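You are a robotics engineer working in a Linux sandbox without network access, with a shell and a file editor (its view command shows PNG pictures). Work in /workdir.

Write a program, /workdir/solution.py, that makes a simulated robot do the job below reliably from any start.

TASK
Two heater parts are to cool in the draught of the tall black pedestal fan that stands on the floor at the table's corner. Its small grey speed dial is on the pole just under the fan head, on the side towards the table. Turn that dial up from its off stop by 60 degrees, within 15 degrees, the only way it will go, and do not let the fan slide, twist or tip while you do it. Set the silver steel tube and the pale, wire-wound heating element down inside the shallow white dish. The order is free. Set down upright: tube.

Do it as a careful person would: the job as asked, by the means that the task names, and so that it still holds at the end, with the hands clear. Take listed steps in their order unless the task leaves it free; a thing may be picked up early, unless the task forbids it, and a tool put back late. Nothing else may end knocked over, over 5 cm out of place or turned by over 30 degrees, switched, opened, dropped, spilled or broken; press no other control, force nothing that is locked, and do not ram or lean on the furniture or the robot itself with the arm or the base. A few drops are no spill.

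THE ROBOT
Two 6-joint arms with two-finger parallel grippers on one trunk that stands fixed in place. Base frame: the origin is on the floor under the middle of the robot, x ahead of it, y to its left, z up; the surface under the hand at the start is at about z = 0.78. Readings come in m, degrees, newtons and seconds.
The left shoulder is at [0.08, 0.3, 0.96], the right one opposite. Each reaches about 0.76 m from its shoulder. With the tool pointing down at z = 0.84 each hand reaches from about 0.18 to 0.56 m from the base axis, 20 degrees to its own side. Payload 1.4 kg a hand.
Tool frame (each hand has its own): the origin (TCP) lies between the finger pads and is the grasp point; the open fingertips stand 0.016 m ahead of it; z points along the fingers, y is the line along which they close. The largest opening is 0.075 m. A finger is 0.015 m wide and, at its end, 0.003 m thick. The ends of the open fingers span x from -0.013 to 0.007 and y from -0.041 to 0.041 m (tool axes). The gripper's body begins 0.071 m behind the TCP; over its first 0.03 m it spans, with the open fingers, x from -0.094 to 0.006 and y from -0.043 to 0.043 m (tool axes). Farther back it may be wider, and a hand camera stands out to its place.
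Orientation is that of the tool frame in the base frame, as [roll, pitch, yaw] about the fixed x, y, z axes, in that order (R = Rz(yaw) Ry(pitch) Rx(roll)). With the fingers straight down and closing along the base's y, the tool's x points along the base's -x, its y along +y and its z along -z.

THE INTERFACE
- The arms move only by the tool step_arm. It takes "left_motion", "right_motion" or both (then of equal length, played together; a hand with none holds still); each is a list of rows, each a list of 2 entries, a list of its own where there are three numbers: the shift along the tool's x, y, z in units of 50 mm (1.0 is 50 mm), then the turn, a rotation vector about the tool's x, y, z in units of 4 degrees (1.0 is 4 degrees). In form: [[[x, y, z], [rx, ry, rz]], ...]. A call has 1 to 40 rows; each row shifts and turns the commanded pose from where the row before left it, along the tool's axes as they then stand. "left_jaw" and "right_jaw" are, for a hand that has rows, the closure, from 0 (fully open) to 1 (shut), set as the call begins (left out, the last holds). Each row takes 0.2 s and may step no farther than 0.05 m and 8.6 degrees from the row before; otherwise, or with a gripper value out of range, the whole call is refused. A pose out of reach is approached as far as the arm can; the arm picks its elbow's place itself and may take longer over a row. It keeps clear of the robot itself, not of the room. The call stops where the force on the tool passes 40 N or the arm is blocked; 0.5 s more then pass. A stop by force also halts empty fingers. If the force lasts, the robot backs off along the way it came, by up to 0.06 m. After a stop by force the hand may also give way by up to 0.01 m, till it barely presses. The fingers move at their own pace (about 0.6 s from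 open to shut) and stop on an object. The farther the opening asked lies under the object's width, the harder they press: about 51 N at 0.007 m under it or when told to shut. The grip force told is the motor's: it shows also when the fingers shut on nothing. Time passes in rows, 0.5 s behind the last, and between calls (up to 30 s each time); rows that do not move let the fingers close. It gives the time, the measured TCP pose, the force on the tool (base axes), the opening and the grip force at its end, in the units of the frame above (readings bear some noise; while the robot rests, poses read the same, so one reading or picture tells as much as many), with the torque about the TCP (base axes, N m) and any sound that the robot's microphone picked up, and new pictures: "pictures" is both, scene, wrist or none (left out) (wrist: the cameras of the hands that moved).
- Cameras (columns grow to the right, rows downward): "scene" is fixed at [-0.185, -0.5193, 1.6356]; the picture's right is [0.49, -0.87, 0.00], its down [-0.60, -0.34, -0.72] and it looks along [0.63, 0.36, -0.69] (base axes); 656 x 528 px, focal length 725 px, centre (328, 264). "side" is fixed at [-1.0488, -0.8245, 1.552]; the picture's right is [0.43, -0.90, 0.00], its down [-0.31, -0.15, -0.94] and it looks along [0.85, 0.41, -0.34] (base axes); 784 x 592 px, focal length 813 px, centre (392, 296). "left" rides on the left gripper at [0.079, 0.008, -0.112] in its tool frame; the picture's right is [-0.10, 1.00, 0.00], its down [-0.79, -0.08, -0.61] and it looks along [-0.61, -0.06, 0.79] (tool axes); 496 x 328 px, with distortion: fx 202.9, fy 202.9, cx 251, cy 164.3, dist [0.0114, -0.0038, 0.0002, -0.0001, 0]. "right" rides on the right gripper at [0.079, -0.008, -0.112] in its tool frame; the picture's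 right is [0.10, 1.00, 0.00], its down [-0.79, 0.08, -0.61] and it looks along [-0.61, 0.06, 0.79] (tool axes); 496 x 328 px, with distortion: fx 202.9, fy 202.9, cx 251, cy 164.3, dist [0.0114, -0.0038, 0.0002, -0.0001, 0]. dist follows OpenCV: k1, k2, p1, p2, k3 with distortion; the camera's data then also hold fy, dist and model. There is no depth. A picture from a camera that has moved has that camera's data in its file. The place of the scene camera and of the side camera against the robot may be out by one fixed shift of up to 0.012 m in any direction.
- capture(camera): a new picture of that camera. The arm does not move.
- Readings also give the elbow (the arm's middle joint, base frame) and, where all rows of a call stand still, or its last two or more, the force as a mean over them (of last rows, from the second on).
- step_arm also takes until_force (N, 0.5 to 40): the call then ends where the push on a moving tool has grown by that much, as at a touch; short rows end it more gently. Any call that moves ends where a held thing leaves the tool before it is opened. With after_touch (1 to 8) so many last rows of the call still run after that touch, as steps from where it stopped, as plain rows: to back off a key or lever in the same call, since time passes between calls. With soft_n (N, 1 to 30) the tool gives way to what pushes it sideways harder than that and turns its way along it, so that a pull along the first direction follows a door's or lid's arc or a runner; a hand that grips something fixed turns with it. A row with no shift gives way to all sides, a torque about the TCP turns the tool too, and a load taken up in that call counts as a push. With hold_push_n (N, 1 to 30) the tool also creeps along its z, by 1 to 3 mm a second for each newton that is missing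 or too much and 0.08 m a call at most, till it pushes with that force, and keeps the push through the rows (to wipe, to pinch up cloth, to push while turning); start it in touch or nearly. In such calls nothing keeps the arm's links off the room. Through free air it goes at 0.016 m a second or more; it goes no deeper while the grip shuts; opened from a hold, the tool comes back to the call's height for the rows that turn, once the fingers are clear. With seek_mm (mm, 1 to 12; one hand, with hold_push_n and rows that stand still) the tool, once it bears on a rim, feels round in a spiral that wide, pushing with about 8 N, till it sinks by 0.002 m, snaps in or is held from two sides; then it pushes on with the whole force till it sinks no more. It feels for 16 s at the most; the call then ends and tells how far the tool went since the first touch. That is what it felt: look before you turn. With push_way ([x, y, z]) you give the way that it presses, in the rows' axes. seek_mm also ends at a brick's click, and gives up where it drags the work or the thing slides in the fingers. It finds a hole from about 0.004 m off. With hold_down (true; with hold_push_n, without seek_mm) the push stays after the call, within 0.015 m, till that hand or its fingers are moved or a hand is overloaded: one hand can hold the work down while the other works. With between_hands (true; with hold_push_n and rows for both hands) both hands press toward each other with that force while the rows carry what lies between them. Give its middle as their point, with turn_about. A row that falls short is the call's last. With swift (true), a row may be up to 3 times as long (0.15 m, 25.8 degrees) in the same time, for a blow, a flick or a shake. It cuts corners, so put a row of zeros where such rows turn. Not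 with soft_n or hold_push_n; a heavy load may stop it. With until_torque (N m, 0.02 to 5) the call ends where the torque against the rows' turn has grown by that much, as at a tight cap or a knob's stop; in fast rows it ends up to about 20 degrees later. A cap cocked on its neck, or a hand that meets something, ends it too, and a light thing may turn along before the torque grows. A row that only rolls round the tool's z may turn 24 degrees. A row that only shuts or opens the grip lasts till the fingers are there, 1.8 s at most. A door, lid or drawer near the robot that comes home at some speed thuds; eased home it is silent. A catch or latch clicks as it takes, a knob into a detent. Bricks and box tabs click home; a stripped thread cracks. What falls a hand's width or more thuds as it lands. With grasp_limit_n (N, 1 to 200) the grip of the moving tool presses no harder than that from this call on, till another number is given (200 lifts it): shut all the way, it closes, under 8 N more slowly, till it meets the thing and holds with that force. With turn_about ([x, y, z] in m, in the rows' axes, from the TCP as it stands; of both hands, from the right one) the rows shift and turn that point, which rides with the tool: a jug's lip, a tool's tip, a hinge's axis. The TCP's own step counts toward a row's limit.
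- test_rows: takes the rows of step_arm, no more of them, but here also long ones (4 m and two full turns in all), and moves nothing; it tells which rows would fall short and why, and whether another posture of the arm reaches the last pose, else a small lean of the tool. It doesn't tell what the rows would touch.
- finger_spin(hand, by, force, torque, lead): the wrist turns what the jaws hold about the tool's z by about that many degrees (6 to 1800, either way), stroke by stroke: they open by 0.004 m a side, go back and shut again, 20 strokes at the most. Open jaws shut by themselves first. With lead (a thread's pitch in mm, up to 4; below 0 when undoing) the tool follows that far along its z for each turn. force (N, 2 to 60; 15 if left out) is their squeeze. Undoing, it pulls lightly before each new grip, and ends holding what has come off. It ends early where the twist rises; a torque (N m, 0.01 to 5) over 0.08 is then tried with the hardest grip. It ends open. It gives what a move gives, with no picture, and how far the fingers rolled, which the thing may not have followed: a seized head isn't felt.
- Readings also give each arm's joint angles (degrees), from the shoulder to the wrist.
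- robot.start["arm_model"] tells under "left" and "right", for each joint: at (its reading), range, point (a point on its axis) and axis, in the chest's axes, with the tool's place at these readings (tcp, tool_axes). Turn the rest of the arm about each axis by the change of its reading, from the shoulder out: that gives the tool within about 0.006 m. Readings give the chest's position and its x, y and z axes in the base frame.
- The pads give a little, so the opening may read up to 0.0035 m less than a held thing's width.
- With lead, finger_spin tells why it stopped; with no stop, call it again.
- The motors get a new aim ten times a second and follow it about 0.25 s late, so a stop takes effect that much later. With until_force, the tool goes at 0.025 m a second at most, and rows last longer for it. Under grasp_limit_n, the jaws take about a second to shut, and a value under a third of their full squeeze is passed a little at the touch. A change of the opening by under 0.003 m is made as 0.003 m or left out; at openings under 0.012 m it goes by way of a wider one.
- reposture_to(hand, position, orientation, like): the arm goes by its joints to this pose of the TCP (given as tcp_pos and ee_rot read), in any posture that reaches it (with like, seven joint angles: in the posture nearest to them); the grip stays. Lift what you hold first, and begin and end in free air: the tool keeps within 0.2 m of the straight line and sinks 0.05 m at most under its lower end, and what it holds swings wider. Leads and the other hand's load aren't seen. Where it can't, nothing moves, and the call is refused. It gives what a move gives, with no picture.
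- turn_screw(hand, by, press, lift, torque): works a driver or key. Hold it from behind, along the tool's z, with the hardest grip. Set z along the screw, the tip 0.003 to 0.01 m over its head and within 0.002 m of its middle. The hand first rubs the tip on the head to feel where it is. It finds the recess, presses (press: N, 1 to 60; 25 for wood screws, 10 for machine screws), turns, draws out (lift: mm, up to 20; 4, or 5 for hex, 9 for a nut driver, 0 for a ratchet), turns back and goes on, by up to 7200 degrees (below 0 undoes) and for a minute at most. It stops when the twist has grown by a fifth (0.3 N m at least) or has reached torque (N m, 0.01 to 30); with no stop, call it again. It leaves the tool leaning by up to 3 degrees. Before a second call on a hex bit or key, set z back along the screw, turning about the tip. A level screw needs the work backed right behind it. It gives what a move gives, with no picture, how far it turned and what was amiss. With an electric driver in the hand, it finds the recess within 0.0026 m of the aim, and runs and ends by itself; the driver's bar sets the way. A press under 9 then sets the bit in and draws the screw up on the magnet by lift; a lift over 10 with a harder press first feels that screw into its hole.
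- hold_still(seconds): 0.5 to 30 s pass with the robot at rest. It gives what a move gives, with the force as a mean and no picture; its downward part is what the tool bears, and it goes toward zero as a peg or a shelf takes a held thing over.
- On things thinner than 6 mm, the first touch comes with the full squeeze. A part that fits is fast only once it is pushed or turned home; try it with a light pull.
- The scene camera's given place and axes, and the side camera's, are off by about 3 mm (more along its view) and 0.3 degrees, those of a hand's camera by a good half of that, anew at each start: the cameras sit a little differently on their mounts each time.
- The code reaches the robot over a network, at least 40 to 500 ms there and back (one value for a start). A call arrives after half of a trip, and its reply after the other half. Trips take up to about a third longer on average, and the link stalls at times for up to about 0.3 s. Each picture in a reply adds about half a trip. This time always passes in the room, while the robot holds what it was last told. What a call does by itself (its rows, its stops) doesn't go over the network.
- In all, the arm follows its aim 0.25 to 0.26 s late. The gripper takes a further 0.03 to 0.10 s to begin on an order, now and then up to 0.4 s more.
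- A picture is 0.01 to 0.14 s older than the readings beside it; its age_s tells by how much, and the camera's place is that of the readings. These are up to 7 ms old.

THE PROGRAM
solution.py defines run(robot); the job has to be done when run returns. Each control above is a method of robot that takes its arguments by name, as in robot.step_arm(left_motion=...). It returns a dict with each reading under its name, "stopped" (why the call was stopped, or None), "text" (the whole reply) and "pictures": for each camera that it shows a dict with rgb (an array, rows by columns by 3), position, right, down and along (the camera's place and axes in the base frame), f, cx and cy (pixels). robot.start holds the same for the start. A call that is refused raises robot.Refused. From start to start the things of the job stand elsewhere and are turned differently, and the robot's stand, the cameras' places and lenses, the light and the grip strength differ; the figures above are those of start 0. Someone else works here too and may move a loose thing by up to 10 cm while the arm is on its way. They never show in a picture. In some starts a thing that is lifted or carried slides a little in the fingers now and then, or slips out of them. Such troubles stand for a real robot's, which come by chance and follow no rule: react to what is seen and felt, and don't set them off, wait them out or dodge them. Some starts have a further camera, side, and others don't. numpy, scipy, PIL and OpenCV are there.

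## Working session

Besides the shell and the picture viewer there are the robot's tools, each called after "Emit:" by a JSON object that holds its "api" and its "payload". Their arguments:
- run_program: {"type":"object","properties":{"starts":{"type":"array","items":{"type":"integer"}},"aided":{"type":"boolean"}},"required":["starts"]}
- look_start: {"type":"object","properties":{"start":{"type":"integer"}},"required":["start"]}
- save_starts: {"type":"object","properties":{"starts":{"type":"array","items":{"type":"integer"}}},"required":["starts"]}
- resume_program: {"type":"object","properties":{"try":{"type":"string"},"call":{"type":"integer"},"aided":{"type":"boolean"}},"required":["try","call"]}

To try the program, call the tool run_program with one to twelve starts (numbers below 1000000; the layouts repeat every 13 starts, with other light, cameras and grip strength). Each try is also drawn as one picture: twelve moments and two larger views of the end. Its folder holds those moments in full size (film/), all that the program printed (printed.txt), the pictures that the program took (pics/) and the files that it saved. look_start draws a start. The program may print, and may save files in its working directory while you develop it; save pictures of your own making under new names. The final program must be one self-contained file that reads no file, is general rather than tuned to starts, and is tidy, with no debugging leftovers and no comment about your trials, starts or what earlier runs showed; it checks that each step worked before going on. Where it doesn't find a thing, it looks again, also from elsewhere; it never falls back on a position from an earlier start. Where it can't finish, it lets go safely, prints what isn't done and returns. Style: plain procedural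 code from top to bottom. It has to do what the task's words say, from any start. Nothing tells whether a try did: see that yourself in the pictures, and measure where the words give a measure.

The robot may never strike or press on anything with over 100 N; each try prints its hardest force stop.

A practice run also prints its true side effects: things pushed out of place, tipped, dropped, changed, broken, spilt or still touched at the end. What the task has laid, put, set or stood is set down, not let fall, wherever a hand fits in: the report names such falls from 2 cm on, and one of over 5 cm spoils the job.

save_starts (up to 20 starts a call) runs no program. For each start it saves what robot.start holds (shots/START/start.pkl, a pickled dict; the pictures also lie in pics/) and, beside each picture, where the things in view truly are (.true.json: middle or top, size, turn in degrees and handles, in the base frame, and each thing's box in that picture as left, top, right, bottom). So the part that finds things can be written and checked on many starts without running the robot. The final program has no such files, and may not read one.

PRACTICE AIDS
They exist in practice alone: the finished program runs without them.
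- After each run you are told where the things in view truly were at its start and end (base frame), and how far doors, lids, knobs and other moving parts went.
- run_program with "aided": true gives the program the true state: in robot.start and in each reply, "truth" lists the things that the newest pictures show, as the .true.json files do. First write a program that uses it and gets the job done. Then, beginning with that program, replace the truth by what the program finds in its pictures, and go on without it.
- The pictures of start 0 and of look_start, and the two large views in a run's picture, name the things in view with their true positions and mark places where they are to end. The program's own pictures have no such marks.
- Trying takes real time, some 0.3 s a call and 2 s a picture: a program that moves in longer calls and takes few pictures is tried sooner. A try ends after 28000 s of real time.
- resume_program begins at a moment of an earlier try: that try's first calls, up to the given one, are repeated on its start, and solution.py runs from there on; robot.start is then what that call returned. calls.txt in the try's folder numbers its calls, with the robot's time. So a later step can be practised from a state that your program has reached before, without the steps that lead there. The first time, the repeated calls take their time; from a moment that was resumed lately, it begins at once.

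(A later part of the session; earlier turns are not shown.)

Emit:
{"api": "run_program", "payload": {"starts": [2,3,4,5,7,8,10,11,12,13,14,20], "aided": true}}

```text
start 2: the program ran to its end; ended at 263 s after 69 calls; force stops 0; side effects: none; picture: runs/011_start2/film.png
truly, at the start (base frame, m): second line fan speed dial middle [0.573, 0.11, 0.955], turned to 0.0 degrees (shut 0.0, open 180.0); returned heating element middle [0.354, -0.353, 0.795], turned 135.0 degrees; counting dish top [0.599, -0.406, 0.784], turned -97.0 degrees; sample heater tube middle [0.459, -0.402, 0.827], turned -125.0 degrees; counting dish middle [0.599, -0.406, 0.797], turned -97.0 degrees
truly, at the end (base frame, m): second line fan speed dial middle [0.573, 0.11, 0.955], turned to 60.1 degrees (shut 0.0, open 180.0); returned heating element middle [0.6, -0.38, 0.799], turned 135.0 degrees; counting dish top [0.599, -0.406, 0.784], turned -97.0 degrees; sample heater tube middle [0.575, -0.446, 0.831], turned -26.0 degrees; counting dish middle [0.599, -0.406, 0.797], turned -97.0 degrees; second line fan rotor middle [0.65, -0.024, 1.167], turned to 173017.0 degrees (shut 0.0, open 360.0); second line fan head middle [0.641, -0.008, 1.167], turned to 0.7 degrees (shut -12.0, open 16.0)
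truly, parts that move: second line fan speed dial turns from 0 (shut) to 180 (open) degrees: 0 at the start, 0 to 61.8 on the way, 60.1 at the end; second line fan rotor turns from 0 (shut) to 360 (open) degrees: -0 at the start, -0 to 173017 on the way, 173017 at the end; second line fan head turns from -12 (shut) to 16 (open) degrees: 0.1 at the start, 0.1 to 0.7 on the way, 0.7 at the end
[]

start 3: the program ran to its end; ended at 407 s after 106 calls; force stops 5, the hardest at 62 N; side effects: tube sample tipped; picture: runs/011_start3/film.png
truly, at the start (base frame, m): second line fan speed dial middle [0.623, 0.16, 0.955], turned to 0.0 degrees (shut 0.0, open 180.0); returned heating element middle [0.313, -0.29, 0.795], turned -155.0 degrees; counting dish top [0.57, -0.314, 0.784], turned 52.0 degrees; sample heater tube middle [0.41, -0.373, 0.827], turned -169.0 degrees; counting dish middle [0.57, -0.314, 0.797], turned 52.0 degrees
truly, at the end (base frame, m): second line fan speed dial middle [0.623, 0.16, 0.955], turned to 0.0 degrees (shut 0.0, open 180.0); returned heating element middle [0.579, -0.338, 0.799], turned -178.0 degrees; counting dish top [0.592, -0.317, 0.784], turned 57.0 degrees; sample heater tube middle [0.449, -0.396, 0.799], turned -96.0 degrees; second line fan head middle [0.691, 0.043, 1.169], turned to 0.1 degrees (shut -12.0, open 16.0); second line fan rotor middle [0.7, 0.027, 1.169], turned to -0.0 degrees (shut 0.0, open 360.0)
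truly, parts that move: second line fan speed dial turns from 0 (shut) to 180 (open) degrees: 0 at the start, 0 to 0 on the way, 0 at the end; second line fan rotor turns from 0 (shut) to 360 (open) degrees: -0 at the start, -0 to -0 on the way, -0 at the end; second line fan head turns from -12 (shut) to 16 (open) degrees: 0.1 at the start, 0.1 to 0.1 on the way, 0.1 at the end
['the dial was not found', 'the tube is not in the dish']

start 4: the program ran to its end; ended at 252 s after 77 calls; force stops 0; side effects: none; picture: runs/011_start4/film.png
truly, at the start (base frame, m): second line fan speed dial middle [0.623, 0.06, 0.955], turned to 0.0 degrees (shut 0.0, open 180.0); returned heating element middle [0.613, -0.339, 0.795], turned -10.0 degrees; counting dish top [0.672, -0.492, 0.784], turned -92.0 degrees; sample heater tube middle [0.441, -0.475, 0.827], turned 76.0 degrees; counting dish middle [0.672, -0.492, 0.797], turned -92.0 degrees
truly, at the end (base frame, m): second line fan speed dial middle [0.623, 0.06, 0.955], turned to 60.0 degrees (shut 0.0, open 180.0); returned heating element middle [0.677, -0.471, 0.799], turned -45.0 degrees; counting dish top [0.672, -0.492, 0.784], turned -92.0 degrees; sample heater tube middle [0.651, -0.536, 0.831], turned 168.0 degrees; counting dish middle [0.672, -0.492, 0.797], turned -92.0 degrees
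truly, parts that move: second line fan speed dial turns from 0 (shut) to 180 (open) degrees: 0 at the start, 0 to 63 on the way, 60 at the end; second line fan rotor turns from 0 (shut) to 360 (open) degrees: -0 at the start, -0 to 128054 on the way, 128054 at the end; second line fan head turns from -12 (shut) to 16 (open) degrees: 0.1 at the start, 0.1 to 0.6 on the way, 0.6 at the end
[]

start 5: the program ran to its end; ended at 292 s after 81 calls; force stops 0; side effects: none; picture: runs/011_start5/film.png
truly, at the start (base frame, m): second line fan speed dial middle [0.773, 0.31, 0.955], turned to 0.0 degrees (shut 0.0, open 180.0); returned heating element middle [0.595, -0.252, 0.795], turned 42.0 degrees; counting dish top [0.755, -0.187, 0.784], turned -105.0 degrees; sample heater tube middle [0.451, -0.307, 0.827], turned -74.0 degrees; counting dish middle [0.755, -0.187, 0.797], turned -105.0 degrees
truly, at the end (base frame, m): second line fan speed dial middle [0.773, 0.31, 0.955], turned to 59.8 degrees (shut 0.0, open 180.0); returned heating element middle [0.752, -0.217, 0.799], turned 0.0 degrees; counting dish top [0.755, -0.187, 0.784], turned -105.0 degrees; sample heater tube middle [0.746, -0.135, 0.831], turned -31.0 degrees; counting dish middle [0.755, -0.187, 0.797], turned -105.0 degrees
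truly, parts that move: second line fan speed dial turns from 0 (shut) to 180 (open) degrees: 0 at the start, 0 to 63.1 on the way, 59.8 at the end; second line fan head turns from -12 (shut) to 16 (open) degrees: 0.1 at the start, 0.1 to 0.6 on the way, 0.6 at the end; second line fan rotor turns from 0 (shut) to 360 (open) degrees: -0 at the start, -0 to 132138 on the way, 132138 at the end
[]

start 7: the program ran to its end; ended at 243 s after 75 calls; force stops 0; side effects: none; picture: runs/011_start7/film.png
truly, at the start (base frame, m): second line fan speed dial middle [0.723, 0.16, 0.955], turned to 0.0 degrees (shut 0.0, open 180.0); returned heating element middle [0.564, -0.289, 0.795], turned 65.0 degrees; counting dish top [0.752, -0.4, 0.784], turned 34.0 degrees; sample heater tube middle [0.477, -0.392, 0.827], turned -32.0 degrees; counting dish middle [0.752, -0.4, 0.797], turned 34.0 degrees
truly, at the end (base frame, m): second line fan speed dial middle [0.723, 0.16, 0.955], turned to 60.0 degrees (shut 0.0, open 180.0); returned heating element middle [0.731, -0.411, 0.799], turned -15.0 degrees; counting dish top [0.752, -0.4, 0.784], turned 34.0 degrees; sample heater tube middle [0.783, -0.359, 0.831], turned 29.0 degrees; counting dish middle [0.752, -0.4, 0.797], turned 34.0 degrees
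truly, parts that move: second line fan speed dial turns from 0 (shut) to 180 (open) degrees: 0 at the start, 0 to 62.3 on the way, 60 at the end; second line fan head turns from -12 (shut) to 16 (open) degrees: 0.1 at the start, 0.1 to 0.6 on the way, 0.6 at the end; second line fan rotor turns from 0 (shut) to 360 (open) degrees: -0 at the start, -0 to 113576 on the way, 113576 at the end
[]

start 8: the program ran to its end; ended at 249 s after 76 calls; force stops 0; side effects: none; picture: runs/011_start8/film.png
truly, at the start (base frame, m): second line fan speed dial middle [0.673, 0.16, 0.955], turned to 0.0 degrees (shut 0.0, open 180.0); returned heating element middle [0.357, -0.251, 0.795], turned -175.0 degrees; counting dish top [0.61, -0.414, 0.784], turned 179.0 degrees; sample heater tube middle [0.386, -0.435, 0.827], turned -140.0 degrees; counting dish middle [0.61, -0.414, 0.797], turned 179.0 degrees
truly, at the end (base frame, m): second line fan speed dial middle [0.673, 0.16, 0.955], turned to 60.0 degrees (shut 0.0, open 180.0); returned heating element middle [0.598, -0.398, 0.799], turned -163.0 degrees; counting dish top [0.61, -0.414, 0.784], turned 179.0 degrees; sample heater tube middle [0.66, -0.444, 0.831], turned -82.0 degrees; counting dish middle [0.61, -0.414, 0.797], turned 179.0 degrees
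truly, parts that move: second line fan speed dial turns from 0 (shut) to 180 (open) degrees: 0 at the start, 0 to 62.5 on the way, 60 at the end; second line fan head turns from -12 (shut) to 16 (open) degrees: 0.1 at the start, 0.1 to 0.6 on the way, 0.6 at the end; second line fan rotor turns from 0 (shut) to 360 (open) degrees: -0 at the start, -0 to 123104 on the way, 123104 at the end
[]

start 10: the program ran to its end; ended at 280 s after 80 calls; force stops 1, the hardest at 53 N; side effects: none; picture: runs/011_start10/film.png
truly, at the start (base frame, m): second line fan speed dial middle [0.623, 0.16, 0.955], turned to 0.0 degrees (shut 0.0, open 180.0); returned heating element middle [0.348, -0.253, 0.795], turned 82.0 degrees; counting dish top [0.553, -0.425, 0.784], turned 8.0 degrees; sample heater tube middle [0.517, -0.268, 0.827], turned -56.0 degrees; counting dish middle [0.553, -0.425, 0.797], turned 8.0 degrees
truly, at the end (base frame, m): second line fan speed dial middle [0.623, 0.16, 0.955], turned to 60.0 degrees (shut 0.0, open 180.0); returned heating element middle [0.495, -0.429, 0.799], turned -64.0 degrees; counting dish top [0.552, -0.415, 0.784], turned 11.0 degrees; sample heater tube middle [0.609, -0.386, 0.831], turned -108.0 degrees; counting dish middle [0.552, -0.415, 0.797], turned 11.0 degrees; tied cord bundle middle [0.607, -0.658, 1.335], turned 0.0 degrees
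truly, parts that move: second line fan speed dial turns from 0 (shut) to 180 (open) degrees: 0 at the start, 0 to 63.4 on the way, 60 at the end; second line fan rotor turns from 0 (shut) to 360 (open) degrees: -0 at the start, -0 to 154496 on the way, 154496 at the end; second line fan head turns from -12 (shut) to 16 (open) degrees: 0.1 at the start, 0.1 to 0.7 on the way, 0.7 at the end
[]

start 11: the program ran to its end; ended at 266 s after 76 calls; force stops 0; side effects: none; picture: runs/011_start11/film.png
truly, at the start (base frame, m): second line fan speed dial middle [0.623, 0.06, 0.955], turned to 0.0 degrees (shut 0.0, open 180.0); returned heating element middle [0.436, -0.466, 0.795], turned 31.0 degrees; counting dish top [0.655, -0.44, 0.784], turned 7.0 degrees; sample heater tube middle [0.315, -0.493, 0.827], turned 134.0 degrees; counting dish middle [0.655, -0.44, 0.797], turned 7.0 degrees
truly, at the end (base frame, m): second line fan speed dial middle [0.623, 0.06, 0.955], turned to 60.1 degrees (shut 0.0, open 180.0); returned heating element middle [0.648, -0.426, 0.799], turned -22.0 degrees; counting dish top [0.623, -0.431, 0.784], turned 11.0 degrees; sample heater tube middle [0.583, -0.467, 0.831], turned -90.0 degrees; counting dish middle [0.623, -0.431, 0.797], turned 11.0 degrees; second line fan rotor middle [0.7, -0.074, 1.167], turned to 165550.7 degrees (shut 0.0, open 360.0); second line fan head middle [0.691, -0.058, 1.168], turned to 0.7 degrees (shut -12.0, open 16.0)
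truly, parts that move: second line fan speed dial turns from 0 (shut) to 180 (open) degrees: 0 at the start, 0 to 61.9 on the way, 60.1 at the end; second line fan rotor turns from 0 (shut) to 360 (open) degrees: -0 at the start, -0 to 165551 on the way, 165551 at the end; second line fan head turns from -12 (shut) to 16 (open) degrees: 0.1 at the start, 0.1 to 0.7 on the way, 0.7 at the end
[]

start 12: the program ran to its end; ended at 248 s after 76 calls; force stops 0; side effects: none; picture: runs/011_start12/film.png
truly, at the start (base frame, m): second line fan speed dial middle [0.773, 0.31, 0.955], turned to 0.0 degrees (shut 0.0, open 180.0); returned heating element middle [0.562, -0.087, 0.795], turned -167.0 degrees; counting dish top [0.76, -0.25, 0.784], turned -99.0 degrees; sample heater tube middle [0.531, -0.153, 0.827], turned -27.0 degrees; counting dish middle [0.76, -0.25, 0.797], turned -99.0 degrees
truly, at the end (base frame, m): second line fan speed dial middle [0.773, 0.31, 0.955], turned to 60.1 degrees (shut 0.0, open 180.0); returned heating element middle [0.76, -0.288, 0.799], turned 175.0 degrees; counting dish top [0.76, -0.25, 0.784], turned -99.0 degrees; sample heater tube middle [0.767, -0.207, 0.831], turned -9.0 degrees; counting dish middle [0.76, -0.25, 0.797], turned -99.0 degrees
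truly, parts that move: second line fan speed dial turns from 0 (shut) to 180 (open) degrees: 0 at the start, 0 to 62.2 on the way, 60.1 at the end; second line fan head turns from -12 (shut) to 16 (open) degrees: 0.1 at the start, 0.1 to 0.6 on the way, 0.6 at the end; second line fan rotor turns from 0 (shut) to 360 (open) degrees: -0 at the start, -0 to 107141 on the way, 107141 at the end
[]

start 13: the program ran to its end; ended at 297 s after 87 calls; force stops 0; side effects: none; picture: runs/011_start13/film.png
truly, at the start (base frame, m): second line fan speed dial middle [0.623, 0.11, 0.955], turned to 0.0 degrees (shut 0.0, open 180.0); returned heating element middle [0.329, -0.287, 0.795], turned 2.0 degrees; counting dish top [0.539, -0.433, 0.784], turned 97.0 degrees; sample heater tube middle [0.292, -0.361, 0.827], turned 96.0 degrees; counting dish middle [0.539, -0.433, 0.797], turned 97.0 degrees
truly, at the end (base frame, m): second line fan speed dial middle [0.623, 0.11, 0.955], turned to 60.0 degrees (shut 0.0, open 180.0); returned heating element middle [0.534, -0.406, 0.799], turned 7.0 degrees; counting dish top [0.539, -0.433, 0.784], turned 97.0 degrees; sample heater tube middle [0.522, -0.477, 0.831], turned 112.0 degrees; counting dish middle [0.539, -0.433, 0.797], turned 97.0 degrees; second line fan head middle [0.691, -0.008, 1.167], turned to 0.8 degrees (shut -12.0, open 16.0)
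truly, parts that move: second line fan speed dial turns from 0 (shut) to 180 (open) degrees: 0 at the start, 0 to 62.4 on the way, 60 at the end; second line fan head turns from -12 (shut) to 16 (open) degrees: 0.1 at the start, 0.1 to 0.8 on the way, 0.8 at the end; second line fan rotor turns from 0 (shut) to 360 (open) degrees: -0 at the start, -0 to 137171 on the way, 137171 at the end
[]

start 14: the program ran to its end; ended at 342 s after 84 calls; force stops 0; side effects: none; picture: runs/011_start14/film.png
truly, at the start (base frame, m): second line fan speed dial middle [0.573, 0.01, 0.955], turned to 0.0 degrees (shut 0.0, open 180.0); returned heating element middle [0.319, -0.424, 0.795], turned 7.0 degrees; counting dish top [0.752, -0.483, 0.784], turned 166.0 degrees; sample heater tube middle [0.421, -0.545, 0.827], turned -158.0 degrees; counting dish middle [0.752, -0.483, 0.797], turned 166.0 degrees
truly, at the end (base frame, m): second line fan speed dial middle [0.573, 0.01, 0.955], turned to 60.0 degrees (shut 0.0, open 180.0); returned heating element middle [0.741, -0.459, 0.799], turned -13.0 degrees; counting dish top [0.752, -0.483, 0.784], turned 166.0 degrees; sample heater tube middle [0.726, -0.512, 0.831], turned -100.0 degrees; counting dish middle [0.752, -0.483, 0.797], turned 166.0 degrees; second line fan rotor middle [0.651, -0.124, 1.167], turned to 208533.2 degrees (shut 0.0, open 360.0); second line fan head middle [0.641, -0.108, 1.167], turned to 0.9 degrees (shut -12.0, open 16.0)
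truly, parts that move: second line fan speed dial turns from 0 (shut) to 180 (open) degrees: 0 at the start, 0 to 62.3 on the way, 60 at the end; second line fan rotor turns from 0 (shut) to 360 (open) degrees: -0 at the start, -0 to 208533 on the way, 208533 at the end; second line fan head turns from -12 (shut) to 16 (open) degrees: 0.1 at the start, 0.1 to 0.9 on the way, 0.9 at the end
[]

start 20: the program ran to its end; ended at 220 s after 61 calls; force stops 0; side effects: none; picture: runs/011_start20/film.png
truly, at the start (base frame, m): second line fan speed dial middle [0.723, 0.16, 0.955], turned to 0.0 degrees (shut 0.0, open 180.0); returned heating element middle [0.564, -0.289, 0.795], turned 65.0 degrees; counting dish top [0.752, -0.4, 0.784], turned 34.0 degrees; sample heater tube middle [0.477, -0.392, 0.827], turned -32.0 degrees; counting dish middle [0.752, -0.4, 0.797], turned 34.0 degrees
truly, at the end (base frame, m): second line fan speed dial middle [0.723, 0.16, 0.955], turned to 60.1 degrees (shut 0.0, open 180.0); returned heating element middle [0.601, -0.382, 0.795], turned 64.0 degrees; counting dish top [0.752, -0.4, 0.784], turned 34.0 degrees; sample heater tube middle [0.78, -0.352, 0.831], turned 15.0 degrees; counting dish middle [0.752, -0.4, 0.797], turned 34.0 degrees
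truly, parts that move: second line fan speed dial turns from 0 (shut) to 180 (open) degrees: 0 at the start, 0 to 62.2 on the way, 60.1 at the end; second line fan rotor turns from 0 (shut) to 360 (open) degrees: -0 at the start, -0 to 117660 on the way, 117660 at the end; second line fan head turns from -12 (shut) to 16 (open) degrees: 0.1 at the start, 0.1 to 0.6 on the way, 0.6 at the end
['the element is not in the dish']
```

```bash
cd /workdir; wc -l src/p*.py; ls runs | tail -30
```

```text
  285 src/p1.py
  399 src/p2.py
  184 src/p3.py
  158 src/p3b.py
  120 src/p4.py
   89 src/p5.py
  133 src/p6.py
    8 src/p9.py
 1376 total
004_start8
005_start0
005_start6
005_start8
006_start0
006_start1
006_start5
007_start0
008_start1
008_start3
008_start5
008_start6
008_start8
009_start9
010_start0
010_start1
010_start5
010_start6
011_start10
011_start11
011_start12
011_start13
011_start14
011_start2
011_start20
011_start3
011_start4
011_start5
011_start7
011_start8
```

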